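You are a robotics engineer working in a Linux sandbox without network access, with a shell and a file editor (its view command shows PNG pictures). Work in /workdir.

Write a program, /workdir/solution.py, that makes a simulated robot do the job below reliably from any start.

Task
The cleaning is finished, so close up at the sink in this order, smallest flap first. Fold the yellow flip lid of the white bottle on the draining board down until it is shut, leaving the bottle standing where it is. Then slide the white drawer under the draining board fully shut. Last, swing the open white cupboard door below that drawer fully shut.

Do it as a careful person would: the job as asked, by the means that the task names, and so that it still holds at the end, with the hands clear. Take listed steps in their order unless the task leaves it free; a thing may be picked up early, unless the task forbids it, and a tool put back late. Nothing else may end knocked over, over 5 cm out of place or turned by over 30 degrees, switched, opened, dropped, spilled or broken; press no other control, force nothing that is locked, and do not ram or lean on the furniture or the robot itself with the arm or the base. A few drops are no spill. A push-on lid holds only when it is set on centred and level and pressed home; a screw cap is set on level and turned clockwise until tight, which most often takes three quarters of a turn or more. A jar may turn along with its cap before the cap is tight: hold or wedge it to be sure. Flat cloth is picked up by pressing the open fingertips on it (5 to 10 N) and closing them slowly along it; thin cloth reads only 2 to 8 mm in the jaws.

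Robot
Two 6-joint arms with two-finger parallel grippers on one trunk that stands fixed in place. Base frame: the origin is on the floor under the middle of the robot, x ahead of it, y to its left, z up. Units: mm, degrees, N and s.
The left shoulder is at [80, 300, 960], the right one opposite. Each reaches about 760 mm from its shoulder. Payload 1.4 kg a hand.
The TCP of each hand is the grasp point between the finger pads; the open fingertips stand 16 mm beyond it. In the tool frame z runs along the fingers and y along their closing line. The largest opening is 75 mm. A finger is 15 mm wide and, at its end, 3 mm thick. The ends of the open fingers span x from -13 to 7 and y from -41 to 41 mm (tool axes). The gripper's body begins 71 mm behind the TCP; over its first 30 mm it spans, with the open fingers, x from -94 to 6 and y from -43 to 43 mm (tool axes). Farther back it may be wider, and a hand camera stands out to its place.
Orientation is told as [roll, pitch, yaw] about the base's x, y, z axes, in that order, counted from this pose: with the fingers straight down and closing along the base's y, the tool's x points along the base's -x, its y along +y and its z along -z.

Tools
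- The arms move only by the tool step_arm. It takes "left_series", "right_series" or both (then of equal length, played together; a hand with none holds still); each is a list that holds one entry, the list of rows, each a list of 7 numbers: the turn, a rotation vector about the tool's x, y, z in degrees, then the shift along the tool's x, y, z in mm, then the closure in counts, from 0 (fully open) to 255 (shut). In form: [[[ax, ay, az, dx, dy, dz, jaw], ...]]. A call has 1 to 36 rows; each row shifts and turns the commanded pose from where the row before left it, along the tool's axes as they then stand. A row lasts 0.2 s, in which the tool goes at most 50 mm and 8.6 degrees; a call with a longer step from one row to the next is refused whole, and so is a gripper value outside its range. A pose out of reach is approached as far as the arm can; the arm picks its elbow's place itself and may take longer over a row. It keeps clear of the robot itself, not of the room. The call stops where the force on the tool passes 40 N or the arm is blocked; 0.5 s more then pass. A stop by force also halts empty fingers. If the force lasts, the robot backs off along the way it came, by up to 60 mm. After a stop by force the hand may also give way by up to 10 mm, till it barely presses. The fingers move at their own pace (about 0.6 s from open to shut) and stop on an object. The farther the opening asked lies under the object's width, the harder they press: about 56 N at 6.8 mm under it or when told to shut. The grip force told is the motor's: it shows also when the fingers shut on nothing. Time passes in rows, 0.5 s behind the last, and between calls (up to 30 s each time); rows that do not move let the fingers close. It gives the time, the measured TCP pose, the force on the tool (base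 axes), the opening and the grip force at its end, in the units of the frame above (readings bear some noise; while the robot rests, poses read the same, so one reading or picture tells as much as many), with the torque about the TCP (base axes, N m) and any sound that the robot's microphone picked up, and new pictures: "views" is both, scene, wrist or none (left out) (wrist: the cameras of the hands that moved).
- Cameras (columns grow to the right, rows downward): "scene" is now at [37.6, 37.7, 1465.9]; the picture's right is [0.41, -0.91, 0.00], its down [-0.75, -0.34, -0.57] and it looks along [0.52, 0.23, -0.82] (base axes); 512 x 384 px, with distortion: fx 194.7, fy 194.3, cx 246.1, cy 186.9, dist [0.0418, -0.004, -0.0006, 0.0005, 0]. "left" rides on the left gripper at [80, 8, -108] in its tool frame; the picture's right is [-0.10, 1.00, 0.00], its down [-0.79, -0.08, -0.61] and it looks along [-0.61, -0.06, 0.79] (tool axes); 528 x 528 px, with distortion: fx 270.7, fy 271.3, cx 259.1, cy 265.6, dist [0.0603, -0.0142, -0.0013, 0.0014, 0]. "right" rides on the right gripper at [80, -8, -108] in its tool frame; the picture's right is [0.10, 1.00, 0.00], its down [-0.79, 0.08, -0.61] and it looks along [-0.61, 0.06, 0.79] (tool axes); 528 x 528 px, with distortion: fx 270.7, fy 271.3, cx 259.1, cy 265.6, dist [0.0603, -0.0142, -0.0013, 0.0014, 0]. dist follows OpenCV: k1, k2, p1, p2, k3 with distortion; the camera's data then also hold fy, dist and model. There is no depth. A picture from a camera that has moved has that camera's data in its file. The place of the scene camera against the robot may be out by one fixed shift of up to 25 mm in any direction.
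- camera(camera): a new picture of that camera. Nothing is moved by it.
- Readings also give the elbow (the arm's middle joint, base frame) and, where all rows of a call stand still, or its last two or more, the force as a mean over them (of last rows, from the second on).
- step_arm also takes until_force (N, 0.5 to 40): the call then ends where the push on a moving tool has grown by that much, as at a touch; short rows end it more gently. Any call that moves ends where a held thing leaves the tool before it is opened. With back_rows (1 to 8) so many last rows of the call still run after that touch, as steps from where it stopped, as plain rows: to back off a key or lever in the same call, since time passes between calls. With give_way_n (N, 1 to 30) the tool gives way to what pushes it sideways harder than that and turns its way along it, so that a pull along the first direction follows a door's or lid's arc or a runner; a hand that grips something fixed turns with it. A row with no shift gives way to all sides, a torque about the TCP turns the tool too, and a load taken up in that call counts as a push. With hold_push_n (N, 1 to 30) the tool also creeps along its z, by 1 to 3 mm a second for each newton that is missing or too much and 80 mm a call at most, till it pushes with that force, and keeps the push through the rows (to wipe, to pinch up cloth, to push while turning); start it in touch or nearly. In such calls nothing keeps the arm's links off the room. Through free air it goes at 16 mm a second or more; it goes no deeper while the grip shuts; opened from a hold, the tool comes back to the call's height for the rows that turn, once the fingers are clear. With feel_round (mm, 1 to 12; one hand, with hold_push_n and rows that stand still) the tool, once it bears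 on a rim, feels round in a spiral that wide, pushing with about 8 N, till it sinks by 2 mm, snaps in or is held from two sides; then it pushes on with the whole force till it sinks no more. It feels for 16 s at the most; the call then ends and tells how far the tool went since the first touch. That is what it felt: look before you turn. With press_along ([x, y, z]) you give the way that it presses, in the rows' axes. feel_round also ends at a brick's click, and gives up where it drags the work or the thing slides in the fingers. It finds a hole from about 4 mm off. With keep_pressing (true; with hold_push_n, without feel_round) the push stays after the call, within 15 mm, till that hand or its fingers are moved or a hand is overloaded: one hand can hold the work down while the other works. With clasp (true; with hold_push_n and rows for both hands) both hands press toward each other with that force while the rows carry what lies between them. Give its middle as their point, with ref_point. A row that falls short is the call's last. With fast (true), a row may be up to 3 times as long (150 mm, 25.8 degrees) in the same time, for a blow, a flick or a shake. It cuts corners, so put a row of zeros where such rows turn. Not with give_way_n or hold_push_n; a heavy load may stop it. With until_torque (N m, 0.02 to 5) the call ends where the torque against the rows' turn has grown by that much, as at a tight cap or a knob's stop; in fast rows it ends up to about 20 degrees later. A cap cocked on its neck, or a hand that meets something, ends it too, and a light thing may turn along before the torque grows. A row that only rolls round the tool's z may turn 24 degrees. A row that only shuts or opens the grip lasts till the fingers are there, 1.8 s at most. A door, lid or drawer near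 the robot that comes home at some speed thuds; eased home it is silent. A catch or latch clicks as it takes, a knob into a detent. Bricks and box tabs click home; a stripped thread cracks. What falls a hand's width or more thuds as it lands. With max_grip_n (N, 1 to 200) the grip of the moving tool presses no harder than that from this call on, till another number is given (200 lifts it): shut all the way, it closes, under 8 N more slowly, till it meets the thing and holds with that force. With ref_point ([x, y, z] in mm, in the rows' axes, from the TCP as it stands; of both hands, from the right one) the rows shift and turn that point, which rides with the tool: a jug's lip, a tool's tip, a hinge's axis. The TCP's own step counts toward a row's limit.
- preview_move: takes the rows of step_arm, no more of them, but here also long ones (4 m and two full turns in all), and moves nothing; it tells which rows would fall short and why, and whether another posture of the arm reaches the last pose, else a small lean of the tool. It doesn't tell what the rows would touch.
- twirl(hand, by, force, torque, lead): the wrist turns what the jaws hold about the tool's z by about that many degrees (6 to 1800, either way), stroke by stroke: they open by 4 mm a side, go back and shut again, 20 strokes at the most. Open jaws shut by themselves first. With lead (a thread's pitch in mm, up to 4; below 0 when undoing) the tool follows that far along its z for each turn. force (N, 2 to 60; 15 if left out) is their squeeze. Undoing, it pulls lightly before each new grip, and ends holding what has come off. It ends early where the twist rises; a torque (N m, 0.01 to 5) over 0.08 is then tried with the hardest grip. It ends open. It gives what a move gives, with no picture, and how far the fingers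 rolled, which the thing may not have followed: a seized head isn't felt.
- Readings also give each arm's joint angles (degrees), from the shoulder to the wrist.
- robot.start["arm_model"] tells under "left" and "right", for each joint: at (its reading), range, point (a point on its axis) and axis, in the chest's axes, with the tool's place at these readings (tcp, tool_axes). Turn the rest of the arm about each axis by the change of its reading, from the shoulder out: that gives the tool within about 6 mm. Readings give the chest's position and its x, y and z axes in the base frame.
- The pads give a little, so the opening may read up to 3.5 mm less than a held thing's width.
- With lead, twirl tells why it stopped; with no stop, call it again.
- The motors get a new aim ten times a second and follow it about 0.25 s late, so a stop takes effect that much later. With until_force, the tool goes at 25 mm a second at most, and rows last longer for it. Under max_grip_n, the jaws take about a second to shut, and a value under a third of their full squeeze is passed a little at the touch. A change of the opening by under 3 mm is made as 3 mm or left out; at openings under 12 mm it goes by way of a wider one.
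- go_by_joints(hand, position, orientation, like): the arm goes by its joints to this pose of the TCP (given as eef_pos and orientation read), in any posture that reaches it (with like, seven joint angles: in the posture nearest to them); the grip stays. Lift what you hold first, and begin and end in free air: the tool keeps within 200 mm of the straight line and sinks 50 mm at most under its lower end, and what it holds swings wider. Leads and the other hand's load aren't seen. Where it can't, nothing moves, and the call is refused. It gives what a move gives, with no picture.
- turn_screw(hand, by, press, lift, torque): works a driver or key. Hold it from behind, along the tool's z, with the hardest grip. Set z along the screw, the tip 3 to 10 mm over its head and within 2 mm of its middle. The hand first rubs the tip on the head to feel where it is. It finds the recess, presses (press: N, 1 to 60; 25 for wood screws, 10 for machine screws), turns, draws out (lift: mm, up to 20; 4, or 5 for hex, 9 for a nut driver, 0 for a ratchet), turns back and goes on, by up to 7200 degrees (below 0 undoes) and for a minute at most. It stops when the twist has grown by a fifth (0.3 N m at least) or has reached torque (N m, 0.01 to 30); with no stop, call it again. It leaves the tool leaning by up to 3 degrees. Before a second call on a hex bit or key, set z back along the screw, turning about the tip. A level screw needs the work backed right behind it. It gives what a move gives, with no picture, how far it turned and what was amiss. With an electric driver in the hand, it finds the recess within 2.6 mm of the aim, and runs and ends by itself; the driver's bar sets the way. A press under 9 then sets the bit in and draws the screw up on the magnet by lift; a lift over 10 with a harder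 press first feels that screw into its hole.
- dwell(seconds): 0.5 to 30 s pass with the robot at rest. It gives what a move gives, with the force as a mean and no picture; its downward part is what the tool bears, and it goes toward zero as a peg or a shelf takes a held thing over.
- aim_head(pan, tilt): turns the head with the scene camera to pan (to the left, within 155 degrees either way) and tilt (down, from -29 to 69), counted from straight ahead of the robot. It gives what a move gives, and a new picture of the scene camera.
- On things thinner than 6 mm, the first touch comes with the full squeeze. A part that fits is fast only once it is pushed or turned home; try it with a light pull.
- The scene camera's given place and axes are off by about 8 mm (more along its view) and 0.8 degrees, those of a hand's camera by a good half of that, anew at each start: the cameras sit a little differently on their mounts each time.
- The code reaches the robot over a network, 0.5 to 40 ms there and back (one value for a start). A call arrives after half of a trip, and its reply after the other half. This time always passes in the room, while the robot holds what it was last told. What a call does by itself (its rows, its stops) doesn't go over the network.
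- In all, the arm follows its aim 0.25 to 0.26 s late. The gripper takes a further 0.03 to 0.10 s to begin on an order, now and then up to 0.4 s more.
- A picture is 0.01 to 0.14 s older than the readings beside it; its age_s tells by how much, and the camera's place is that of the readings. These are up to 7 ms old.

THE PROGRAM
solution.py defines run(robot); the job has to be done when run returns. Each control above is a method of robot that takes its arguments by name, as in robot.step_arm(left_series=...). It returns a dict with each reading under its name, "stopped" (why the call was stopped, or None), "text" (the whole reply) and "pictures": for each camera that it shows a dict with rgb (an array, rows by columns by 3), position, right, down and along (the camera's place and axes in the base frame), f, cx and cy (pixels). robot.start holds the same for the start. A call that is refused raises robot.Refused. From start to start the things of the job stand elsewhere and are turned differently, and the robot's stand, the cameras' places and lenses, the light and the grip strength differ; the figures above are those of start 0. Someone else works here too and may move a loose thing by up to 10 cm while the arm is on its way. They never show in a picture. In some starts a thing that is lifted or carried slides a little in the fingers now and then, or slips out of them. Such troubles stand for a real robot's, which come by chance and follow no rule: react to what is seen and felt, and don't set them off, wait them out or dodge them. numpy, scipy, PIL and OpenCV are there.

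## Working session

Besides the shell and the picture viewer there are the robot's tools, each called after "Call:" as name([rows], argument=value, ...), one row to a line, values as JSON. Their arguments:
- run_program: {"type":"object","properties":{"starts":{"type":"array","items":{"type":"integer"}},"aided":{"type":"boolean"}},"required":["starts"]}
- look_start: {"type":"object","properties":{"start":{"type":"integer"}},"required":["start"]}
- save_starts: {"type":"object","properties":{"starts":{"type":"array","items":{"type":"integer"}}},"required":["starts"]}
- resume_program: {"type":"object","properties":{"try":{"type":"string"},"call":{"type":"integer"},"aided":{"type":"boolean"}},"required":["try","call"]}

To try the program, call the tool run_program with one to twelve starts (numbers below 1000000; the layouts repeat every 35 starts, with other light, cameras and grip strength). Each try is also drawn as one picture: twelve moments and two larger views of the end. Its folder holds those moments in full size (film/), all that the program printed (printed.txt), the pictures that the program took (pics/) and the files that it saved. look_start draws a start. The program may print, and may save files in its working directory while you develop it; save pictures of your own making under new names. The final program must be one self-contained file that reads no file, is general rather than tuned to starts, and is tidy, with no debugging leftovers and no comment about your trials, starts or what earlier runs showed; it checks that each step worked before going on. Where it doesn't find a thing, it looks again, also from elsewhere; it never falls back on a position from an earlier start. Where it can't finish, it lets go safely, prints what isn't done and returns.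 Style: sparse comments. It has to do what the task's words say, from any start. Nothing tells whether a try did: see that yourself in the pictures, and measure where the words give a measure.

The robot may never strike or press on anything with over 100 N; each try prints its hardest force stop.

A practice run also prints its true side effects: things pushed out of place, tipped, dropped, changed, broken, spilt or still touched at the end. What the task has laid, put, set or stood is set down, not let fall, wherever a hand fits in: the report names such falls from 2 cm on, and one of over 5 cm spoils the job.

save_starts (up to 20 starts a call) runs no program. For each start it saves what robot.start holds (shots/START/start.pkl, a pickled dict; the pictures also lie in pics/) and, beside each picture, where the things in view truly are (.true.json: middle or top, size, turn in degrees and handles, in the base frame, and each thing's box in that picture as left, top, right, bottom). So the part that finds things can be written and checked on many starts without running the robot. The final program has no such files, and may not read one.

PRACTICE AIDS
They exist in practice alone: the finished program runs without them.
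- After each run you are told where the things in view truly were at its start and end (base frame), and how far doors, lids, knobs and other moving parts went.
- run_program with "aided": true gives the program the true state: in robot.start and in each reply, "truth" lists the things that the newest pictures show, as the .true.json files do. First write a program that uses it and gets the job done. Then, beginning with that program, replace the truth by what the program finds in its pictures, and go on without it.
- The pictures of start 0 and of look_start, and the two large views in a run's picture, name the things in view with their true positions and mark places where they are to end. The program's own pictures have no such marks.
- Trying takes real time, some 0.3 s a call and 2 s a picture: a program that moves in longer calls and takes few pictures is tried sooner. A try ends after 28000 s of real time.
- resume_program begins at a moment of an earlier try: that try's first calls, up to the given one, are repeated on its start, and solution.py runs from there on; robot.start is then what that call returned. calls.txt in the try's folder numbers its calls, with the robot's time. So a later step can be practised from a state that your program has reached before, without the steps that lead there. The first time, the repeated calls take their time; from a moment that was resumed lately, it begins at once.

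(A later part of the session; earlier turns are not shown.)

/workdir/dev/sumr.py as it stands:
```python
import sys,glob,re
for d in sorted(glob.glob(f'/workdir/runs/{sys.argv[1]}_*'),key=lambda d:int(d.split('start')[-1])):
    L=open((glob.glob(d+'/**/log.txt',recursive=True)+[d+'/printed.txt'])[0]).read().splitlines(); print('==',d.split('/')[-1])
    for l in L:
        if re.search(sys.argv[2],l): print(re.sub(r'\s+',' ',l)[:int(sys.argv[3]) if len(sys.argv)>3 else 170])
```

Call:
run_program(starts=[61,62,63,64,65,66,67,68,69,45,59,80], aided=true)

```text
start 61: the program ran to its end; ended at 101 s after 50 calls; force stops 0; side effects: none; picture: runs/022_start61/film.png
truly, at the start (base frame, mm): cream cleaner flip lid middle [613.0, 73.0, 1085.0], turned to 100.0 degrees (shut 0.0, open 150.0); sink drawer middle [630.0, 13.0, 734.0], slid to 60.0 (shut 0.0, open 334.0); sink left door middle [468.0, 21.0, 390.0], turned to 20.0 degrees (shut 0.0, open 95.0); cream cleaner middle [613.0, 100.0, 962.0], turned -180.0 degrees; dish brush middle [695.0, -88.0, 724.0], turned -180.0 degrees; dresser right drawer middle [695.0, 509.0, 750.0], slid to 0.0 (shut 0.0, open 322.0); glass cleaner trigger middle [742.0, 156.0, 1016.0], turned to -0.0 degrees (shut 0.0, open 22.0); glass cleaner middle [772.0, 151.0, 961.0], turned -100.0 degrees; sink middle door middle [537.0, -393.0, 467.0], turned to 0.0 degrees (shut 0.0, open 95.0)
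truly, at the end (base frame, mm): cream cleaner flip lid middle [613.0, 100.0, 1069.0], turned to -0.0 degrees (shut 0.0, open 150.0); sink drawer middle [690.0, 13.0, 734.0], slid to 0.0 (shut 0.0, open 334.0); sink left door middle [537.0, 12.0, 390.0], turned to 0.0 degrees (shut 0.0, open 95.0)
truly, parts that move: cream cleaner flip lid turns from 0 (shut) to 150 (open) degrees: 100 at the start, -0 to 100 on the way, -0 at the end; sink drawer slides from 0 (shut) to 334 (open) mm: 60 at the start, -0 to 60 on the way, 0 at the end; sink left door turns from 0 (shut) to 95 (open) degrees: 20 at the start, 0 to 20 on the way, 0 at the end; dresser right drawer slides from 0 (shut) to 322 (open) mm: 0 at the start, 0 to 0 on the way, 0 at the end; glass cleaner trigger turns from 0 (shut) to 22 (open) degrees: -0 at the start, -0 to -0 on the way, -0 at the end; sink middle door turns from 0 (shut) to 95 (open) degrees: 0 at the start, 0 to 0 on the way, 0 at the end; bike cleaner trigger turns from 0 (shut) to 22 (open) degrees: -0 at the start, -0 to -0 on the way, -0 at the end; chain oil button slides from 0 (shut) to 4 (open) mm: -0 at the start, -0 to -0 on the way, -0 at the end
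The lid, the drawer and the door are shut.

start 62: the program ran to its end; ended at 123 s after 62 calls; force stops 0; side effects: none; picture: runs/022_start62/film.png
truly, at the start (base frame, mm): cream cleaner flip lid middle [691.0, -94.0, 1085.0], turned to 100.0 degrees (shut 0.0, open 150.0); sink drawer middle [666.0, -154.0, 734.0], slid to 60.0 (shut 0.0, open 334.0); sink left door middle [558.0, -33.0, 390.0], turned to 20.0 degrees (shut 0.0, open 95.0); dish brush middle [642.0, -270.0, 724.0], turned 135.0 degrees; cream cleaner middle [711.0, -74.0, 962.0], turned 135.0 degrees; bike cleaner middle [785.0, -253.0, 1001.0], turned -145.0 degrees; chain oil middle [781.0, -435.0, 970.0], turned -145.0 degrees; bike cleaner trigger middle [767.0, -228.0, 1096.0], turned to -0.0 degrees (shut 0.0, open 22.0); sink middle door middle [314.0, -375.0, 467.0], turned to 0.0 degrees (shut 0.0, open 95.0); sink plug middle [691.0, -9.0, 719.0], turned 135.0 degrees; nail brush middle [783.0, -129.0, 721.0], turned -135.0 degrees
truly, at the end (base frame, mm): cream cleaner flip lid middle [711.0, -74.0, 1069.0], turned to -0.0 degrees (shut 0.0, open 150.0); sink drawer middle [709.0, -196.0, 734.0], slid to 0.0 (shut 0.0, open 334.0); sink left door middle [600.0, -89.0, 390.0], turned to -0.0 degrees (shut 0.0, open 95.0); tap spout middle [394.0, -784.0, 1055.0], turned to 0.0 degrees (shut -65.0, open 15.0); hot tap middle [502.0, -762.0, 915.0], turned to -0.0 degrees (shut 0.0, open 120.0); cold tap middle [416.0, -848.0, 915.0], turned to 0.0 degrees (shut 0.0, open 120.0)
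truly, parts that move: cream cleaner flip lid turns from 0 (shut) to 150 (open) degrees: 100 at the start, -0 to 100 on the way, -0 at the end; sink drawer slides from 0 (shut) to 334 (open) mm: 60 at the start, 0 to 60 on the way, 0 at the end; sink left door turns from 0 (shut) to 95 (open) degrees: 20 at the start, 0 to 20 on the way, -0 at the end; bike cleaner trigger turns from 0 (shut) to 22 (open) degrees: -0 at the start, -0 to -0 on the way, -0 at the end; sink middle door turns from 0 (shut) to 95 (open) degrees: 0 at the start, 0 to 0 on the way, 0 at the end; tap spout turns from -65 (shut) to 15 (open) degrees: 0 at the start, 0 to 0 on the way, 0 at the end; cold tap turns from 0 (shut) to 120 (open) degrees: 0 at the start, 0 to 0 on the way, 0 at the end; hot tap turns from 0 (shut) to 120 (open) degrees: -0 at the start, -0 to -0 on the way, -0 at the end
The lid, the drawer and the door are shut.

start 63: the program ran to its end; ended at 111 s after 55 calls; force stops 0; side effects: none; picture: runs/022_start63/film.png
truly, at the start (base frame, mm): cream cleaner flip lid middle [749.0, 223.0, 1085.0], turned to 100.0 degrees (shut 0.0, open 150.0); sink drawer middle [680.0, 163.0, 734.0], slid to 60.0 (shut 0.0, open 334.0); sink left door middle [518.0, 171.0, 390.0], turned to 20.0 degrees (shut 0.0, open 95.0); cream cleaner middle [749.0, 250.0, 962.0], turned -180.0 degrees; nail brush middle [745.0, 263.0, 721.0], turned -90.0 degrees; dish brush middle [745.0, 62.0, 724.0], turned -180.0 degrees
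truly, at the end (base frame, mm): cream cleaner flip lid middle [749.0, 250.0, 1069.0], turned to -0.0 degrees (shut 0.0, open 150.0); sink drawer middle [740.0, 163.0, 734.0], slid to 0.0 (shut 0.0, open 334.0); sink left door middle [587.0, 162.0, 390.0], turned to 0.0 degrees (shut 0.0, open 95.0)
truly, parts that move: cream cleaner flip lid turns from 0 (shut) to 150 (open) degrees: 100 at the start, -0 to 100 on the way, -0 at the end; sink drawer slides from 0 (shut) to 334 (open) mm: 60 at the start, -0 to 60 on the way, 0 at the end; sink left door turns from 0 (shut) to 95 (open) degrees: 20 at the start, 0 to 20 on the way, 0 at the end; bike cleaner trigger turns from 0 (shut) to 22 (open) degrees: -0 at the start, -0 to -0 on the way, -0 at the end; glass cleaner trigger turns from 0 (shut) to 22 (open) degrees: -0 at the start, -0 to -0 on the way, -0 at the end; chain oil button slides from 0 (shut) to 4 (open) mm: -0 at the start, -0 to -0 on the way, -0 at the end; sink middle door turns from 0 (shut) to 95 (open) degrees: 0 at the start, 0 to 0 on the way, 0 at the end
The lid, the drawer and the door are shut.

start 64: the program ran to its end; ended at 110 s after 56 calls; force stops 0; side effects: none; picture: runs/022_start64/film.png
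truly, at the start (base frame, mm): cream cleaner flip lid middle [670.0, 126.0, 1085.0], turned to 100.0 degrees (shut 0.0, open 150.0); sink drawer middle [630.0, 113.0, 734.0], slid to 60.0 (shut 0.0, open 334.0); sink left door middle [468.0, 121.0, 390.0], turned to 20.0 degrees (shut 0.0, open 95.0); cream cleaner middle [670.0, 153.0, 962.0], turned -180.0 degrees; dish brush middle [695.0, 12.0, 724.0], turned -180.0 degrees; glass cleaner trigger middle [799.0, 209.0, 1016.0], turned to -0.0 degrees (shut 0.0, open 22.0); sink middle door middle [537.0, -293.0, 467.0], turned to 0.0 degrees (shut 0.0, open 95.0)
truly, at the end (base frame, mm): cream cleaner flip lid middle [670.0, 153.0, 1069.0], turned to -0.0 degrees (shut 0.0, open 150.0); sink drawer middle [690.0, 113.0, 734.0], slid to -0.0 (shut 0.0, open 334.0); sink left door middle [537.0, 112.0, 390.0], turned to 0.0 degrees (shut 0.0, open 95.0)
truly, parts that move: cream cleaner flip lid turns from 0 (shut) to 150 (open) degrees: 100 at the start, -0 to 100 on the way, -0 at the end; sink drawer slides from 0 (shut) to 334 (open) mm: 60 at the start, -0 to 60 on the way, -0 at the end; sink left door turns from 0 (shut) to 95 (open) degrees: 20 at the start, 0 to 20 on the way, 0 at the end; glass cleaner trigger turns from 0 (shut) to 22 (open) degrees: -0 at the start, -0 to -0 on the way, -0 at the end; sink middle door turns from 0 (shut) to 95 (open) degrees: 0 at the start, 0 to 0 on the way, 0 at the end; bike cleaner trigger turns from 0 (shut) to 22 (open) degrees: -0 at the start, -0 to -0 on the way, -0 at the end; chain oil button slides from 0 (shut) to 4 (open) mm: -0 at the start, -0 to -0 on the way, -0 at the end
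The lid, the drawer and the door are shut.

start 65: the program ran to its end; ended at 113 s after 64 calls; force stops 0; side effects: none; picture: runs/022_start65/film.png
truly, at the start (base frame, mm): cream cleaner flip lid middle [486.0, 518.0, 1085.0], turned to 100.0 degrees (shut 0.0, open 150.0); sink drawer middle [472.0, 419.0, 734.0], slid to 60.0 (shut 0.0, open 334.0); sink left door middle [351.0, 311.0, 390.0], turned to 20.0 degrees (shut 0.0, open 95.0); sink plug middle [327.0, 444.0, 719.0], turned -135.0 degrees; dish brush middle [589.0, 394.0, 724.0], turned -135.0 degrees; bike cleaner middle [645.0, 611.0, 1001.0], turned -55.0 degrees; glass cleaner middle [543.0, 686.0, 961.0], turned -55.0 degrees; bike cleaner trigger middle [620.0, 594.0, 1096.0], turned to -0.0 degrees (shut 0.0, open 22.0); chain oil middle [753.0, 534.0, 970.0], turned -55.0 degrees
truly, at the end (base frame, mm): cream cleaner flip lid middle [466.0, 538.0, 1069.0], turned to -0.0 degrees (shut 0.0, open 150.0); sink drawer middle [514.0, 461.0, 734.0], slid to 0.0 (shut 0.0, open 334.0); sink left door middle [407.0, 353.0, 390.0], turned to 0.0 degrees (shut 0.0, open 95.0); cream cleaner middle [467.0, 537.0, 962.0], turned -135.0 degrees; glass cleaner trigger middle [518.0, 668.0, 1016.0], turned to -0.0 degrees (shut 0.0, open 22.0); dresser right drawer middle [167.0, 816.0, 750.0], slid to 0.0 (shut 0.0, open 322.0); descaler spray trigger middle [62.0, 891.0, 1062.0], turned to -0.0 degrees (shut 0.0, open 22.0); descaler spray middle [87.0, 908.0, 1000.0], turned -55.0 degrees; glass cleaner middle [543.0, 686.0, 961.0], turned -55.0 degrees
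truly, parts that move: cream cleaner flip lid turns from 0 (shut) to 150 (open) degrees: 100 at the start, -0 to 100 on the way, -0 at the end; sink drawer slides from 0 (shut) to 334 (open) mm: 60 at the start, -0 to 60 on the way, 0 at the end; sink left door turns from 0 (shut) to 95 (open) degrees: 20 at the start, 0 to 20 on the way, 0 at the end; bike cleaner trigger turns from 0 (shut) to 22 (open) degrees: -0 at the start, -0 to -0 on the way, -0 at the end; dresser right drawer slides from 0 (shut) to 322 (open) mm: 0 at the start, 0 to 0 on the way, 0 at the end; descaler spray trigger turns from 0 (shut) to 22 (open) degrees: -0 at the start, -0 to -0 on the way, -0 at the end; glass cleaner trigger turns from 0 (shut) to 22 (open) degrees: -0 at the start, -0 to -0 on the way, -0 at the end; chain oil button slides from 0 (shut) to 4 (open) mm: -0 at the start, -0 to -0 on the way, -0 at the end
The lid, the drawer and the door are shut.

start 66: the program ran to its end; ended at 173 s after 101 calls; force stops 0; side effects: none; picture: runs/022_start66/film.png
truly, at the start (base frame, mm): cream cleaner flip lid middle [632.0, 452.0, 1085.0], turned to 100.0 degrees (shut 0.0, open 150.0); sink drawer middle [578.0, 313.0, 734.0], slid to 60.0 (shut 0.0, open 334.0); sink left door middle [457.0, 204.0, 390.0], turned to 20.0 degrees (shut 0.0, open 95.0); sink plug middle [433.0, 338.0, 719.0], turned -135.0 degrees; cream cleaner middle [612.0, 471.0, 962.0], turned -135.0 degrees; dish brush middle [695.0, 288.0, 724.0], turned -135.0 degrees; glass cleaner trigger middle [663.0, 602.0, 1016.0], turned to -0.0 degrees (shut 0.0, open 22.0); glass cleaner middle [688.0, 619.0, 961.0], turned -55.0 degrees
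truly, at the end (base frame, mm): cream cleaner flip lid middle [612.0, 471.0, 1069.0], turned to -0.0 degrees (shut 0.0, open 150.0); sink drawer middle [620.0, 355.0, 734.0], slid to 0.0 (shut 0.0, open 334.0); sink left door middle [513.0, 247.0, 390.0], turned to 0.0 degrees (shut 0.0, open 95.0); dresser right drawer middle [273.0, 710.0, 750.0], slid to 0.0 (shut 0.0, open 322.0); steel pot lid middle [513.0, 760.0, 911.0], turned -135.0 degrees
truly, parts that move: cream cleaner flip lid turns from 0 (shut) to 150 (open) degrees: 100 at the start, -0 to 100 on the way, -0 at the end; sink drawer slides from 0 (shut) to 334 (open) mm: 60 at the start, -0 to 60 on the way, 0 at the end; sink left door turns from 0 (shut) to 95 (open) degrees: 20 at the start, 0 to 20 on the way, 0 at the end; glass cleaner trigger turns from 0 (shut) to 22 (open) degrees: -0 at the start, -0 to -0 on the way, -0 at the end; dresser right drawer slides from 0 (shut) to 322 (open) mm: 0 at the start, 0 to 0 on the way, 0 at the end; bike cleaner trigger turns from 0 (shut) to 22 (open) degrees: -0 at the start, -0 to -0 on the way, -0 at the end; chain oil button slides from 0 (shut) to 4 (open) mm: -0 at the start, -0 to -0 on the way, -0 at the end; sink middle door turns from 0 (shut) to 95 (open) degrees: 0 at the start, 0 to 0 on the way, 0 at the end
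Setback: the hand does not see the bottle's cap
Setback: the hand does not see the bottle's cap
The lid, the drawer and the door are shut.

start 67: the program ran to its end; ended at 117 s after 69 calls; force stops 0; side effects: none; picture: runs/022_start67/film.png
truly, at the start (base frame, mm): cream cleaner flip lid middle [745.0, 173.0, 1085.0], turned to 100.0 degrees (shut 0.0, open 150.0); sink drawer middle [630.0, 113.0, 734.0], slid to 60.0 (shut 0.0, open 334.0); sink left door middle [468.0, 121.0, 390.0], turned to 20.0 degrees (shut 0.0, open 95.0); cream cleaner middle [745.0, 200.0, 962.0], turned -180.0 degrees; dish brush middle [695.0, 12.0, 724.0], turned -180.0 degrees; sink middle door middle [537.0, -293.0, 467.0], turned to 0.0 degrees (shut 0.0, open 95.0)
truly, at the end (base frame, mm): cream cleaner flip lid middle [745.0, 200.0, 1069.0], turned to -0.0 degrees (shut 0.0, open 150.0); sink drawer middle [690.0, 113.0, 734.0], slid to -0.0 (shut 0.0, open 334.0); sink left door middle [537.0, 112.0, 390.0], turned to 0.0 degrees (shut 0.0, open 95.0)
truly, parts that move: cream cleaner flip lid turns from 0 (shut) to 150 (open) degrees: 100 at the start, -0 to 100 on the way, -0 at the end; sink drawer slides from 0 (shut) to 334 (open) mm: 60 at the start, -0 to 60 on the way, -0 at the end; sink left door turns from 0 (shut) to 95 (open) degrees: 20 at the start, 0 to 20 on the way, 0 at the end; sink middle door turns from 0 (shut) to 95 (open) degrees: 0 at the start, 0 to 0 on the way, 0 at the end; bike cleaner trigger turns from 0 (shut) to 22 (open) degrees: -0 at the start, -0 to -0 on the way, -0 at the end; glass cleaner trigger turns from 0 (shut) to 22 (open) degrees: -0 at the start, -0 to -0 on the way, -0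 at the end; chain oil button slides from 0 (shut) to 4 (open) mm: -0 at the start, -0 to -0 on the way, -0 at the end
The lid, the drawer and the door are shut.

start 68: the program ran to its end; ended at 100 s after 51 calls; force stops 0; side effects: none; picture: runs/022_start68/film.png
truly, at the start (base frame, mm): cream cleaner flip lid middle [632.0, 452.0, 1085.0], turned to 100.0 degrees (shut 0.0, open 150.0); sink drawer middle [578.0, 313.0, 734.0], slid to 60.0 (shut 0.0, open 334.0); sink left door middle [457.0, 204.0, 390.0], turned to 20.0 degrees (shut 0.0, open 95.0); sink plug middle [433.0, 338.0, 719.0], turned -135.0 degrees; cream cleaner middle [612.0, 471.0, 962.0], turned -135.0 degrees; dish brush middle [695.0, 288.0, 724.0], turned -135.0 degrees; glass cleaner trigger middle [663.0, 602.0, 1016.0], turned to -0.0 degrees (shut 0.0, open 22.0); glass cleaner middle [688.0, 619.0, 961.0], turned -55.0 degrees
truly, at the end (base frame, mm): cream cleaner flip lid middle [612.0, 471.0, 1069.0], turned to -0.0 degrees (shut 0.0, open 150.0); sink drawer middle [620.0, 355.0, 734.0], slid to 0.0 (shut 0.0, open 334.0); sink left door middle [513.0, 247.0, 390.0], turned to 0.0 degrees (shut 0.0, open 95.0); descaler spray middle [193.0, 802.0, 1000.0], turned -55.0 degrees; dresser right drawer middle [273.0, 710.0, 750.0], slid to 0.0 (shut 0.0, open 322.0); cream cleaner middle [612.0, 471.0, 962.0], turned -135.0 degrees; steel pot lid middle [513.0, 760.0, 911.0], turned -135.0 degrees
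truly, parts that move: cream cleaner flip lid turns from 0 (shut) to 150 (open) degrees: 100 at the start, -0 to 100 on the way, -0 at the end; sink drawer slides from 0 (shut) to 334 (open) mm: 60 at the start, 0 to 60 on the way, 0 at the end; sink left door turns from 0 (shut) to 95 (open) degrees: 20 at the start, 0 to 20 on the way, 0 at the end; glass cleaner trigger turns from 0 (shut) to 22 (open) degrees: -0 at the start, -0 to -0 on the way, -0 at the end; descaler spray trigger turns from 0 (shut) to 22 (open) degrees: -0 at the start, -0 to -0 on the way, -0 at the end; dresser right drawer slides from 0 (shut) to 322 (open) mm: 0 at the start, 0 to 0 on the way, 0 at the end; bike cleaner trigger turns from 0 (shut) to 22 (open) degrees: -0 at the start, -0 to -0 on the way, -0 at the end; chain oil button slides from 0 (shut) to 4 (open) mm: -0 at the start, -0 to -0 on the way, -0 at the end
The lid, the drawer and the door are shut.

start 69: the program ran to its end; ended at 116 s after 64 calls; force stops 0; side effects: none; picture: runs/022_start69/film.png
truly, at the start (base frame, mm): cream cleaner flip lid middle [745.0, 173.0, 1085.0], turned to 100.0 degrees (shut 0.0, open 150.0); sink drawer middle [630.0, 113.0, 734.0], slid to 60.0 (shut 0.0, open 334.0); sink left door middle [468.0, 121.0, 390.0], turned to 20.0 degrees (shut 0.0, open 95.0); cream cleaner middle [745.0, 200.0, 962.0], turned -180.0 degrees; dish brush middle [695.0, 12.0, 724.0], turned -180.0 degrees; sink middle door middle [537.0, -293.0, 467.0], turned to 0.0 degrees (shut 0.0, open 95.0); dresser right drawer middle [695.0, 609.0, 750.0], slid to 0.0 (shut 0.0, open 322.0)
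truly, at the end (base frame, mm): cream cleaner flip lid middle [745.0, 200.0, 1069.0], turned to -0.0 degrees (shut 0.0, open 150.0); sink drawer middle [690.0, 113.0, 734.0], slid to 0.0 (shut 0.0, open 334.0); sink left door middle [537.0, 112.0, 390.0], turned to 0.0 degrees (shut 0.0, open 95.0)
truly, parts that move: cream cleaner flip lid turns from 0 (shut) to 150 (open) degrees: 100 at the start, -0 to 100 on the way, -0 at the end; sink drawer slides from 0 (shut) to 334 (open) mm: 60 at the start, -0 to 60 on the way, 0 at the end; sink left door turns from 0 (shut) to 95 (open) degrees: 20 at the start, 0 to 20 on the way, 0 at the end; sink middle door turns from 0 (shut) to 95 (open) degrees: 0 at the start, 0 to 0 on the way, 0 at the end; dresser right drawer slides from 0 (shut) to 322 (open) mm: 0 at the start, 0 to 0 on the way, 0 at the end; bike cleaner trigger turns from 0 (shut) to 22 (open) degrees: -0 at the start, -0 to -0 on the way, -0 at the end; glass cleaner trigger turns from 0 (shut) to 22 (open) degrees: -0 at the start, -0 to -0 on the way, -0 at the end; chain oil button slides from 0 (shut) to 4 (open) mm: -0 at the start, -0 to -0 on the way, -0 at the end
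The lid, the drawer and the door are shut.

start 45: the program ran to its end; ended at 111 s after 57 calls; force stops 0; side effects: none; picture: runs/022_start45/film.png
truly, at the start (base frame, mm): cream cleaner flip lid middle [761.0, -115.0, 1085.0], turned to 100.0 degrees (shut 0.0, open 150.0); sink drawer middle [666.0, -154.0, 734.0], slid to 60.0 (shut 0.0, open 334.0); sink left door middle [558.0, -33.0, 390.0], turned to 20.0 degrees (shut 0.0, open 95.0); dish brush middle [642.0, -270.0, 724.0], turned 135.0 degrees; chain oil middle [781.0, -435.0, 970.0], turned -145.0 degrees; sink middle door middle [314.0, -375.0, 467.0], turned to 0.0 degrees (shut 0.0, open 95.0); cream cleaner middle [781.0, -96.0, 962.0], turned 135.0 degrees
truly, at the end (base frame, mm): cream cleaner flip lid middle [781.0, -96.0, 1069.0], turned to -0.0 degrees (shut 0.0, open 150.0); sink drawer middle [709.0, -196.0, 734.0], slid to 0.0 (shut 0.0, open 334.0); sink left door middle [600.0, -89.0, 390.0], turned to 0.0 degrees (shut 0.0, open 95.0); tap spout middle [394.0, -784.0, 1055.0], turned to 0.0 degrees (shut -65.0, open 15.0); hot tap middle [502.0, -762.0, 915.0], turned to -0.0 degrees (shut 0.0, open 120.0); cold tap middle [416.0, -848.0, 915.0], turned to 0.0 degrees (shut 0.0, open 120.0)
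truly, parts that move: cream cleaner flip lid turns from 0 (shut) to 150 (open) degrees: 100 at the start, -0 to 100 on the way, -0 at the end; sink drawer slides from 0 (shut) to 334 (open) mm: 60 at the start, -0 to 60 on the way, 0 at the end; sink left door turns from 0 (shut) to 95 (open) degrees: 20 at the start, 0 to 20 on the way, 0 at the end; sink middle door turns from 0 (shut) to 95 (open) degrees: 0 at the start, 0 to 0 on the way, 0 at the end; tap spout turns from -65 (shut) to 15 (open) degrees: 0 at the start, 0 to 0 on the way, 0 at the end; cold tap turns from 0 (shut) to 120 (open) degrees: 0 at the start, 0 to 0 on the way, 0 at the end; hot tap turns from 0 (shut) to 120 (open) degrees: -0 at the start, -0 to -0 on the way, -0 at the end; bike cleaner trigger turns from 0 (shut) to 22 (open) degrees: -0 at the start, -0 to -0 on the way, -0 at the end
The lid, the drawer and the door are shut.

start 59: the program ran to its end; ended at 122 s after 65 calls; force stops 0; side effects: none; picture: runs/022_start59/film.png
truly, at the start (base frame, mm): cream cleaner flip lid middle [776.0, -171.0, 1085.0], turned to 100.0 degrees (shut 0.0, open 150.0); sink drawer middle [737.0, -154.0, 734.0], slid to 60.0 (shut 0.0, open 334.0); sink left door middle [629.0, -33.0, 390.0], turned to 20.0 degrees (shut 0.0, open 95.0); dish brush middle [712.0, -270.0, 724.0], turned 135.0 degrees; sink middle door middle [385.0, -375.0, 467.0], turned to 0.0 degrees (shut 0.0, open 95.0); cream cleaner middle [795.0, -152.0, 962.0], turned 135.0 degrees
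truly, at the end (base frame, mm): cream cleaner flip lid middle [795.0, -152.0, 1069.0], turned to -0.0 degrees (shut 0.0, open 150.0); sink drawer middle [779.0, -196.0, 734.0], slid to 0.0 (shut 0.0, open 334.0); sink left door middle [671.0, -89.0, 390.0], turned to -0.0 degrees (shut 0.0, open 95.0); tap spout middle [465.0, -784.0, 1055.0], turned to 0.0 degrees (shut -65.0, open 15.0)
truly, parts that move: cream cleaner flip lid turns from 0 (shut) to 150 (open) degrees: 100 at the start, -0 to 100 on the way, -0 at the end; sink drawer slides from 0 (shut) to 334 (open) mm: 60 at the start, -0 to 60 on the way, 0 at the end; sink left door turns from 0 (shut) to 95 (open) degrees: 20 at the start, 0 to 20 on the way, -0 at the end; sink middle door turns from 0 (shut) to 95 (open) degrees: 0 at the start, 0 to 0 on the way, 0 at the end; tap spout turns from -65 (shut) to 15 (open) degrees: 0 at the start, 0 to 0 on the way, 0 at the end; bike cleaner trigger turns from 0 (shut) to 22 (open) degrees: -0 at the start, -0 to -0 on the way, -0 at the end; chain oil button slides from 0 (shut) to 4 (open) mm: -0 at the start, -0 to -0 on the way, -0 at the end; glass cleaner trigger turns from 0 (shut) to 22 (open) degrees: -0 at the start, -0 to -0 on the way, -0 at the end
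The lid, the drawer and the door are shut.

start 80: the program ran to its end; ended at 128 s after 63 calls; force stops 1, the hardest at 40 N; side effects: none; picture: runs/022_start80/film.png
truly, at the start (base frame, mm): cream cleaner flip lid middle [761.0, -115.0, 1085.0], turned to 100.0 degrees (shut 0.0, open 150.0); sink drawer middle [666.0, -154.0, 734.0], slid to 60.0 (shut 0.0, open 334.0); sink left door middle [558.0, -33.0, 390.0], turned to 20.0 degrees (shut 0.0, open 95.0); dish brush middle [642.0, -270.0, 724.0], turned 135.0 degrees; chain oil middle [781.0, -435.0, 970.0], turned -145.0 degrees; sink middle door middle [314.0, -375.0, 467.0], turned to 0.0 degrees (shut 0.0, open 95.0); cream cleaner middle [781.0, -96.0, 962.0], turned 135.0 degrees
truly, at the end (base frame, mm): cream cleaner flip lid middle [781.0, -96.0, 1069.0], turned to -0.0 degrees (shut 0.0, open 150.0); sink drawer middle [709.0, -196.0, 734.0], slid to 0.0 (shut 0.0, open 334.0); sink left door middle [600.0, -89.0, 390.0], turned to 0.0 degrees (shut 0.0, open 95.0); tap spout middle [394.0, -784.0, 1055.0], turned to 0.0 degrees (shut -65.0, open 15.0); hot tap middle [502.0, -762.0, 915.0], turned to -0.0 degrees (shut 0.0, open 120.0); cold tap middle [416.0, -848.0, 915.0], turned to 0.0 degrees (shut 0.0, open 120.0)
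truly, parts that move: cream cleaner flip lid turns from 0 (shut) to 150 (open) degrees: 100 at the start, -0 to 100 on the way, -0 at the end; sink drawer slides from 0 (shut) to 334 (open) mm: 60 at the start, 0 to 60 on the way, 0 at the end; sink left door turns from 0 (shut) to 95 (open) degrees: 20 at the start, 0 to 20 on the way, 0 at the end; sink middle door turns from 0 (shut) to 95 (open) degrees: 0 at the start, 0 to 0 on the way, 0 at the end; tap spout turns from -65 (shut) to 15 (open) degrees: 0 at the start, 0 to 0 on the way, 0 at the end; hot tap turns from 0 (shut) to 120 (open) degrees: -0 at the start, -0 to -0 on the way, -0 at the end; cold tap turns from 0 (shut) to 120 (open) degrees: 0 at the start, 0 to 0 on the way, 0 at the end; bike cleaner trigger turns from 0 (shut) to 22 (open) degrees: -0 at the start, -0 to -0 on the way, -0 at the end
The lid, the drawer and the door are shut.
```

```bash
cd /workdir; python dev/sumr.py '022' '.' 175 | sed -n '/start66/,/push drawer/p;/start80/,/push drawer/p' | grep -v -E 'settle|travel'; ls runs/022_start66/pics | grep -E 'left.png|right.png' | tr '\n' ' '
```

```text
== 022_start66
unit (array([352.3, 396.4]), 45.0, 61.5, 20.75) [192, 72, 73, 47]
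 cap [ 596.1 477.3 1064. ] 91.34 100.9 0.12
plan left slant -80.0 dip 12.0 0.0
calib None
 look [ 626.5 477.9 1056.6] hd 88.06 ang 100.5 mis 0.39 pad [-32.7 167.2 68.2] dip 11.32 tilt [ 0.7 -1.6 -1.7] [100.0, 60.0, 20.0, [612.0, 471.0, 962.0]]
plan left slant -80.0 dip 12.0 0.0
calib None
 look [ 626.7 476.1 1054.6] hd 89.31 ang 100.47 mis 0.92 pad [-61.1 48.4 36.5] dip 10.88 tilt [ 0.4 -2.2 -1.3] [100.0, 60.0, 20.0, [612.0, 471.0, 962.0]]
calib None
 look [ 629.6 474.8 1055.6] hd 89.28 ang 100.08 mis 0.5 pad [-59.1 2.2 18.3] dip 10.75 tilt [ 0.3 -2.3 -1.1] [100.0, 60.0, 20.0, [612.0, 471.0, 962.0]]
calib [-8.8 -1.8 -0.3]
Setback: the hand does not see the bottle's cap
unit (array([350.7, 395.8]), 45.0, 61.5, 20.5) [190, 72, 70, 48]
unit (array([351.9, 396.8]), 45.0, 61.5, 20.75) [190, 71, 70, 48]
 cap [ 597.1 478. 1064. ] 84.65 59.96 0.1
plan left slant -70.0 dip 12.0 0.0
 look [ 631.2 476. 1064.2] hd 88.17 ang 61.01 mis 0.4 pad [-36.5 165.7 62.5] dip 11.88 tilt [ 0.9 -1.3 -1.7] [62.2, 60.0, 20.0, [612.0, 471.0, 962.0]]
plan left slant -80.0 dip 12.0 0.0
 look [ 633.5 474.4 1060.4] hd 88.26 ang 62.03 mis 0.79 pad [-61.7 46.6 45.9] dip 9.85 tilt [ 0.3 -2.2 -1.3] [62.2, 60.0, 20.0, [612.0, 471.0, 962.0]]
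 look [ 640.8 470.4 1063. ] hd 90.52 ang 61.48 mis 0.67 pad [-49.2 7.1 6.6] dip 12.6 tilt [ 0.2 -2.2 -1.3] [62.2, 60.0, 20.0, [612.0, 471.0, 962.0]]
Setback: the hand does not see the bottle's cap
unit (array([349.7, 396.8]), 45.0, 61.5, 20.5) [183, 72, 67, 45]
unit (array([350.8, 395.8]), 45.0, 61.5, 20.5) [191, 71, 70, 50]
 cap [ 595.6 475.5 1064. ] 73.96 19.62 0.06
plan left slant -90.0 dip 12.0 0.0
 look [ 627.8 465.5 1053.8] hd 80.98 ang 23.02 mis 0.64 pad [ 27.4 168.6 71.6] dip 9.14 tilt [-0.8 -3. -0.5] [23.3, 60.0, 20.0, [612.0, 471.0, 962.0]]
plan left slant -90.0 dip 12.0 0.0
 look [ 629.8 468.4 1054.8] hd 90.24 ang 23.43 mis 0.89 pad [-52.8 59.5 30.5] dip 10.05 tilt [-0.4 -3. -0.6] [23.3, 60.0, 20.0, [612.0, 471.0, 962.0]]
 look [ 631.7 468.8 1055.1] hd 93.0 ang 22.15 mis 0.68 pad [-59.4 4.5 23.3] dip 8.81 tilt [-0.6 -3. -0.4] [23.3, 60.0, 20.0, [612.0, 471.0, 962.0]]
 look [ 631.7 468.3 1054. ] hd 92.45 ang 15.33 mis 0.71 pad [ 4.1 -0.1 10.7] dip 10.03 tilt [-0.7 -3. -0.3] [16.1, 60.0, 20.0, [612.0, 471.0, 962.0]]
 look [ 631.9 467.9 1053.5] hd 93.4 ang 13.63 mis 0.63 pad [10.8 -0.1 12.5] dip 9.18 tilt [-0.8 -3.1 -0.3] [14.6, 60.0, 20.0, [612.0, 471.0, 962.0]]
press 8 [11.1 0.2 8.4]
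 look [ 631.5 466.7 1053.5] hd 93.53 ang 4.3 mis 0.35 pad [11.6 -1.1 8.4] dip 9.15 tilt [-0.8 -3. -0.3] [5.0, 60.0, 20.0, [612.0, 471.0, 962.0]]
press 12 click [13.3 -1.8 6.1]
 look [ 630.6 466.7 1054.4] hd 93.51 ang -0.44 mis 0.49 pad [ 37.7 118.6 45.6] dip 9.83 tilt [-0.6 -2.9 -0.7] [-0.0, 60.0, 20.0, [612.0, 471.0, 962.0]]
unit (array([350.8, 395.8]), 45.0, 61.5, 20.5) [191, 72, 70, 48]
head shift [34.7 -9.1 -0. ] [385.5 386.7 0. ]
push drawer left [-335. 780. -15. 10. 80.] 0
== 022_start80
unit None [119, 43, 44, 32]
unit (array([725.9, 71.7]), -44.9, 61.5, 20.0) [167, 51, 69, 47]
 cap [ 764.2 -82.9 1064. ] 88.01 99.47 0.07
plan right slant -45.0 dip 12.0 0.0
calib [ 0.5 3.9 -6.9]
 look [ 786.9 -93.5 1059.2] hd 89.12 ang 100.57 mis 0.35 pad [-134.8 128.8 67.1] dip 11.55 tilt [-1.3 0.3 1.5] [100.0, 60.0, 20.0, [781.0, -96.0, 962.0]]
plan right slant -50.0 dip 6.0 0.0
 look [ 785.7 -94.3 1059.6] hd 89.75 ang 99.06 mis 0.39 pad [-90.6 32.6 26. ] dip 6.19 tilt [-1.2 0.4 1.5] [100.0, 60.0, 20.0, [781.0, -96.0, 962.0]]
 look [ 785.4 -94.7 1060.4] hd 89.62 ang 99.31 mis 0.31 pad [-59.9 -0.4 23.8] dip 5.23 tilt [-1.3 0.4 1.5] [100.0, 60.0, 20.0, [781.0, -96.0, 962.0]]
 look [ 783.1 -91.7 1060.6] hd 90.4 ang 26.9 mis 0.84 pad [ 4. -3.7 24.4] dip 4.87 tilt [-1.1 0.3 1.5] [27.0, 60.0, 20.0, [781.0, -96.0, 962.0]]
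 look [ 782.3 -92.9 1058.8] hd 90.36 ang 7.44 mis 0.71 pad [13.2 -2.6 15.5] dip 3.78 tilt [-1.1 0.4 1.5] [5.0, 60.0, 20.0, [781.0, -96.0, 962.0]]
press 8 [14.2 -1.5 15.7]
 look [ 782.1 -91.8 1058.5] hd 90.44 ang 7.69 mis 0.7 pad [13.6 -2.3 15.8] dip 3.77 tilt [-1.2 0.4 1.5] [5.1, 60.0, 20.0, [781.0, -96.0, 962.0]]
press 12 [12.7 -2.7 15.3]
 look [ 782. -92.5 1058.4] hd 90.79 ang 7.29 mis 0.6 pad [13.1 -2.5 15.9] dip 4.23 tilt [-1.2 0.4 1.5] [5.1, 60.0, 20.0, [781.0, -96.0, 962.0]]
press 16 click [12.1 -4.6 12.8]
 look [ 781.5 -91.9 1060. ] hd 90.74 ang -0.02 mis 0.18 pad [-66.9 95.7 31.5] dip 4.94 tilt [-1.2 0.4 1.5] [-0.0, 60.0, 20.0, [781.0, -96.0, 962.0]]
unit None [119, 37, 50, 31]
unit (array([726.8, 70.6]), -44.9, 61.5, 20.5) [169, 53, 69, 47]
head shift [14.8 -9. -0. ] [741.6 61.6 0. ]
push drawer left [-65. 780. 0. 0. 0.] 0
000_left.png 000_right.png 011_left.png 014_left.png 019_left.png 022_left.png 023_left.png 038_left.png 041_left.png 051_left.png 054_left.png 055_left.png 070_left.png 073_left.png 078_left.png 081_left.png 087_left.png 091_left.png 097_left.png 
```

```bash
cd /workdir; python dev/sumr.py '022' '.' 175 | sed -n '/start80/,$p' | sed -n '/push drawer/,$p';  python dev/sumr.py '022' '.' 175 | sed -n '/start66/,/push drawer/p' | grep -E 'settle|Setb|look' | cut -c1-40 | head -24; python dev/sumr.py '02[012]' '^calib' | awk '/==/{if(l)print n,l; n=$2; l=""; next} {l=l" | "$0}END{print n,l}' | grep None; python - <<'E'
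import cv2,numpy as np
ims=[cv2.imread(f'/workdir/runs/022_start66/pics/{n}_left.png')[::-1,::-1] for n in ('011','019','022','051','054','081')]
cv2.imwrite('/workdir/v/b.png',np.vstack([np.hstack(ims[:3]),np.hstack(ims[3:])]))
E
```

```text
push drawer left [-65. 780. 0. 0. 0.] 0
 main [-16.1 -63.1 788.1] [-7.1 -3. 4.1] [-0.0, 19.3, 20.0, [781.0, -96.0, 962.0]]
 8 [ -7.3 -64.6 786.7] [-7.3 -3.7 5.1] thud [-0.0, 0.2, 20.0, [781.0, -96.0, 962.0]]
 1 [ -1. -62.7 787.8] [-5.7 -2.3 3.6] thud [-0.0, 0.2, 20.0, [781.0, -96.0, 962.0]]
 step 2 stopped in row 2 (left hand): the force on the tool passed its limit at 40 N (the readings are from after the stop); the commanded pose is now the measured one []
 -6 [ 2.8 -61.8 788.1] [0.1 0.2 0.2] thud [-0.0, 0.0, 20.0, [781.0, -96.0, 962.0]]
 travel left [2.8 1.4 0.1]
unit None [124, 39, 53, 32]
unit (array([740.6, 62.5]), -44.9, -1.5, 20.25) [172, 54, 67, 51]
 travel right [ 7. -3.9 7.2]
push door right [-290. 630. 30. 20. -40.] 0
 main [ -9.2 -291.3 632.2] [ 0. 2. -3.5] click [-0.0, 0.0, 0.0, [781.0, -96.0, 962.0]]
 8 [ -2.5 -292.6 632.3] [-0.6 0.3 0.2] click [-0.0, 0.0, -0.0, [781.0, -96.0, 962.0]]
 1 [ -1.7 -291.4 631.2] [-4.5 -2. 4.6] click [-0.0, 0.0, -0.0, [781.0, -96.0, 962.0]]
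 -6 [ -1.2 -289.7 630.3] [-7.3 -2.7 2.7] click [-0.0, 0.0, -0.0, [781.0, -96.0, 962.0]]
 travel right [-2.8 -2.2 4.4]
unit None [123, 48, 45, 31]
unit (array([741.7, 63.6]), -44.9, -3.0, 0.75) [178, 55, 72, 51]
 look [ 626.5 477.9 1056.6] hd 88.06 ang
 look [ 626.7 476.1 1054.6] hd 89.31 ang
 settle [ 4.5 1.7 -6.2]
 settle [-1. 0.9 2.9]
 look [ 629.6 474.8 1055.6] hd 89.28 ang
Setback: the hand does not see the bottl
 look [ 631.2 476. 1064.2] hd 88.17 ang 
 look [ 633.5 474.4 1060.4] hd 88.26 ang
 settle [1.9 2. 1.1]
 settle [-1.8 1.3 20.1]
 settle [ 4. -1.1 -6.6]
 settle [ 0. -0.8 23. ]
 settle [-1.9 0.1 12.5]
 settle [ 2.7 -0.7 14.2]
 look [ 640.8 470.4 1063. ] hd 90.52 ang
Setback: the hand does not see the bottl
 look [ 627.8 465.5 1053.8] hd 80.98 ang
 look [ 629.8 468.4 1054.8] hd 90.24 ang
 settle [ 3.2 0.8 -2.3]
 settle [-0.6 0.1 -0.9]
 look [ 631.7 468.8 1055.1] hd 93.0 ang 
 look [ 631.7 468.3 1054. ] hd 92.45 ang
 settle [-1.5 1.5 3.7]
 settle [-0.6 -0.1 2.2]
020_start49  | calib None | calib None | calib None | calib [-4.1 -5.2 2.6]
022_start62  | calib [-0.5 -3.4 3.8] | calib None | calib None | calib [-0.2 -0.2 -6.9]
022_start66  | calib None | calib None | calib None | calib [-8.8 -1.8 -0.3]
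022_start67  | calib None | calib [-9.2 -2. 0.1]
```

View /workdir/v/b.png

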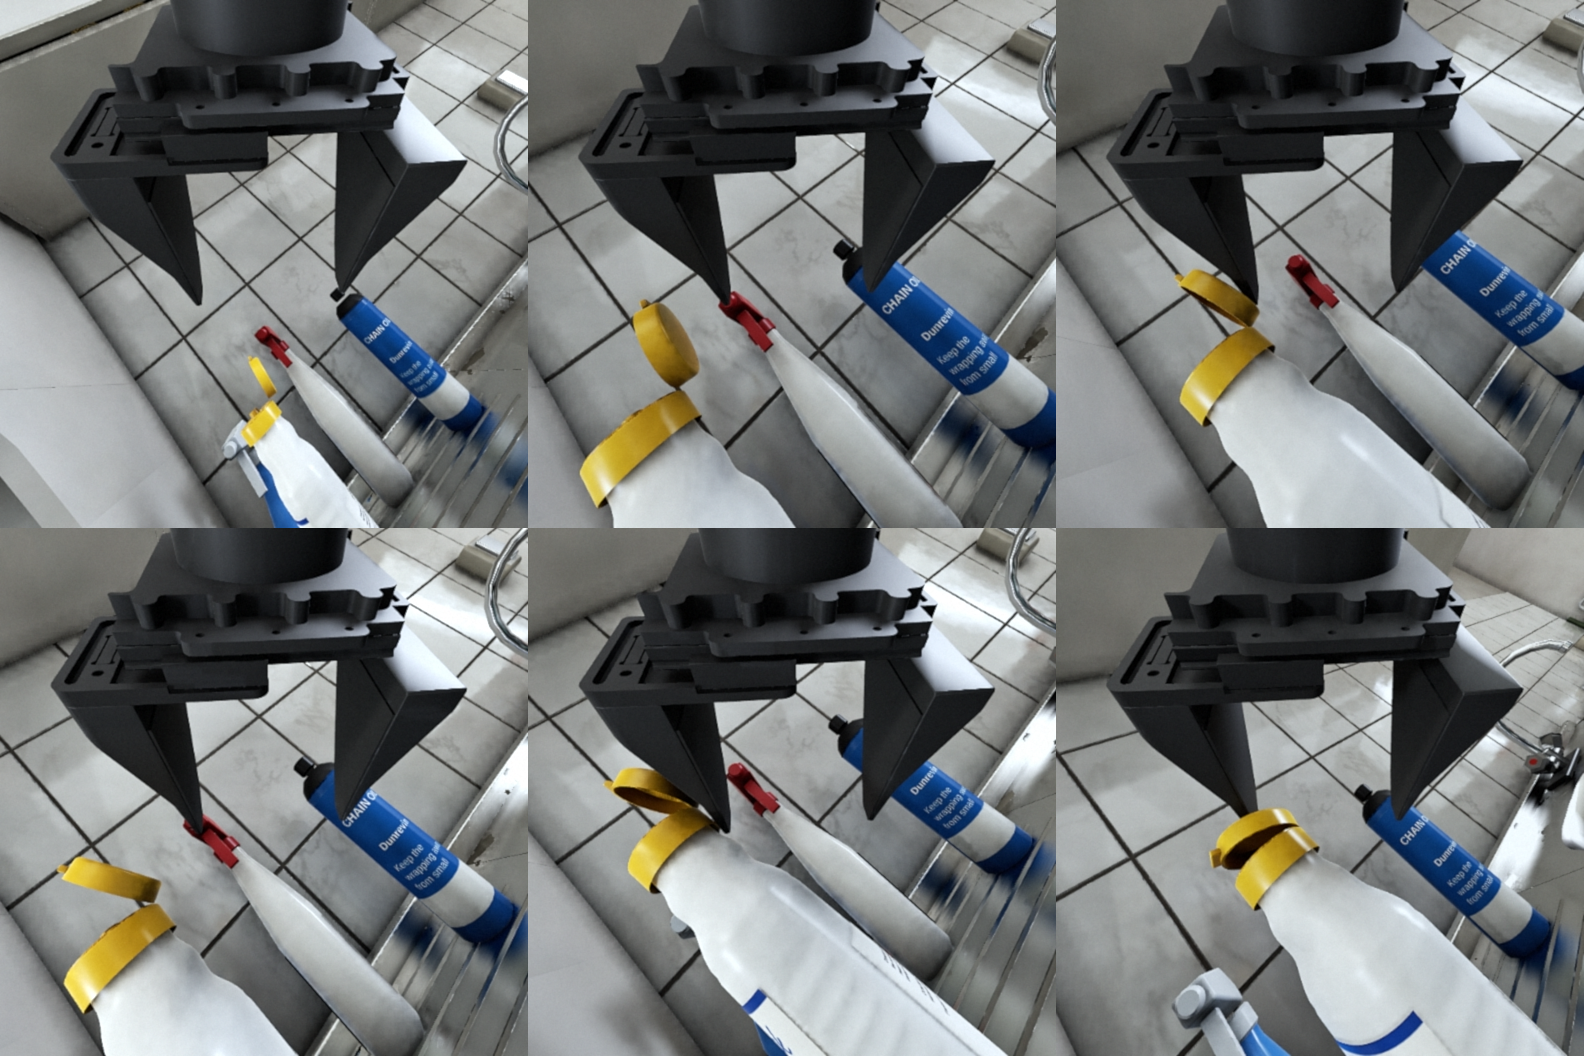

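```bash
cd /workdir; sed -n '36,56p' runs/022_start66/calls.txt | cut -c1-420;  python dev/sumr.py '022' '.' 175 | sed -n '/start66/,/push drawer/p' | grep -E 'travel|Setb'; ls runs/022_start66/
```

```text
36 59.8 s step_arm
37 60.6 s step_arm
38 61.3 s step_arm
39 62.4 s step_arm
40 63.4 s step_arm
41 64.1 s step_arm
42 64.8 s step_arm
43 68.4 s step_arm
44 69.1 s step_arm
45 70.4 s step_arm
46 71.8 s step_arm
47 73.8 s step_arm
48 74.5 s go_by_joints
49 75.3 s go_by_joints
50 75.5 s preview_move
51 79.1 s step_arm
52 80.1 s aim_head
53 82.7 s aim_head
54 85.6 s preview_move
55 88.9 s step_arm
56 90.1 s step_arm
 travel left [-3.5 -0.6 -0.8]
 travel left [-6.1 -0.5 2.9]
Setback: the hand does not see the bottle's cap
 travel left [2.4 2. 2.6]
 travel left [ 0.2 -0.3 0.4]
 travel left [-3.4 0.4 11.2]
Setback: the hand does not see the bottle's cap
 travel left [1.3 4.1 0.5]
 travel left [-2. 1.2 -0.7]
 travel left [-2.7 -2. -0.1]
 travel left [ 0.5 1.8 -0.3]
 travel left [1.1 1.6 1.5]
calls.txt
film
film.png
log.txt
pics
printed.txt
solution.py
```

```bash
cd /workdir; python dev/sumr.py '02[012]' 'settle|look|^plan' 175 | python -c "
import sys,re
seq=[];plan=''
for l in sys.stdin:
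    if l.startswith('=='): n=l.split()[1]
    elif l.startswith('plan'): plan=l.strip()
    elif 'settle' in l: seq.append([float(x) for x in re.findall(r'-?\d+\.?\d*',l)])
    else:
        if seq and (len(seq)>3 or max(abs(s[2]) for s in seq)>9): print(n,plan[5:28],[s[2] for s in seq],re.search(r'pad \[.*?\]',l).group(0))
        seq=[]
"
```

```text
020_start36 right slant -75.0 dip 1 [-4.4, 4.7, 4.0, 0.7] pad [11.9 -2.1 14.8]
020_start37 left slant -85.0 dip 12 [6.5, 1.0, 2.2, 2.8, -3.5, -3.6] pad [15. -1.9 13.7]
020_start37 left slant -85.0 dip 12 [3.3, -5.3, -6.2, 6.2, 2.7, -3.1] pad [10.2 -2.3 13.2]
020_start38 left slant -80.0 dip 12 [2.0, -2.4, -2.3, -2.6, 2.8, 2.7] pad [-58.9 129.9 66.6]
020_start39 left slant -85.0 dip 12 [3.5, -3.8, -3.7, 1.6] pad [-32.3 156.5 60.9]
020_start41 left slant -85.0 dip 6. [-3.2, -5.4, 4.9, 5.2, 5.4, -19.5] pad [12.5 2.7 13.5]
020_start47 left slant -80.0 dip 12 [-7.5, -4.2, 5.3, 5.6, -3.9, -3.5] pad [-58.4 -3. 24.4]
020_start47 left slant -80.0 dip 12 [5.7, 5.4, 4.5, -2.7, -3.2, -3.3] pad [12.6 -3.3 14.4]
020_start48 left slant -80.0 dip 12 [7.5, -2.3, 1.6, 2.2, 2.8, -2.1] pad [13.4 0.2 13. ]
021_start52 left slant -100.0 dip 1 [6.5, 4.9, 5.4, -4.7] pad [12.1 -2.1 13.4]
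021_start53 left slant -80.0 dip 12 [6.7, 1.7, 1.0, 2.3] pad [13.6 -1.7 13.6]
022_start66 left slant -80.0 dip 12 [1.1, 20.1, -6.6, 23.0, 12.5, 14.2] pad [-49.2 7.1 6.6]
022_start67 left slant -90.0 dip 12 [-10.4, 32.2, 93.1, 1.0, -5.1, 2.1] pad [-55.9 4.9 23. ]
```

```bash
cd /workdir; python dev/sumr.py '022' '.' 175 | sed -n '/start67/,/press/p' | head -24; sed -n '9,24p' runs/022_start67/calls.txt | tr '\n' ';'
```

```text
== 022_start67
unit (array([520.3, 330.8]), -0.2, 61.5, 20.75) [191, 57, 71, 63]
 cap [ 728.6 212.5 1064. ] 87.78 94.86 0.28
 travel left [-2.3 1.8 -2.2]
plan left slant -80.0 dip 12.0 0.0
calib None
 look [ 741.2 204.3 1072.2] hd 91.64 ang 99.41 mis 0.5 pad [-25.8 161.7 51.2] dip 14.67 tilt [-0.9 3.8 1. ] [100.0, 60.0, 20.0, [745.0, 200.0, 962.0]]
 travel left [-0.5 -0.4 4.3]
plan left slant -90.0 dip 12.0 0.0
calib [-9.2 -2. 0.1]
 look [ 744.7 201.3 1081.4] hd 89.26 ang 100.37 mis 0.85 pad [-59. 45.8 26.6] dip 14.5 tilt [-0. 4.1 0.5] [100.0, 60.0, 20.0, [745.0, 200.0, 962.0]]
 settle [ 1.2 0.7 -10.4]
 settle [-1. 0.3 32.2]
 settle [ 5.1 -3.3 93.1]
 settle [ 2. -1.5 1. ]
 settle [ 2.9 -0.9 -5.1]
 settle [-1. -0.7 2.1]
 look [ 750.1 198.7 1085.2] hd 89.39 ang 99.78 mis 1.05 pad [-55.9 4.9 23. ] dip 14.16 tilt [-0. 4.3 0.2] [100.0, 60.0, 20.0, [745.0, 200.0, 962.0]]
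 look [ 745.3 202.9 1084.3] hd 88.83 ang 5.98 mis 0.83 pad [-3.5 -5.9 13. ] dip 15.63 tilt [ 0.3 4.5 -0.1] [5.0, 60.0, 20.0, [745.0, 200.0, 962.0]]
 settle [-1.6 4.2 6.4]
 settle [-1.7 -2.5 3. ]
 settle [ 0.1 -1.5 2.4]
 look [ 741.9 200.5 1083.4] hd 89.21 ang 4.7 mis 1.07 pad [14.6 -4.9 14.2] dip 14.83 tilt [ 0.1 4.5 -0.3] [4.8, 60.0, 20.0, [745.0, 200.0, 962.0]]
 settle [-2.5 -1.4 4.3]
9 18.7 s step_arm;10 20.2 s preview_move;11 21.5 s step_arm;12 22.2 s step_arm;13 24.5 s step_arm;14 25.4 s step_arm;15 27.6 s step_arm;16 29.7 s step_arm;17 30.4 s step_arm;18 31.1 s step_arm;19 31.8 s step_arm;20 32.5 s step_arm;21 36.3 s step_arm;22 37.0 s step_arm;23 38.5 s step_arm;24 39.4 s step_arm;
```

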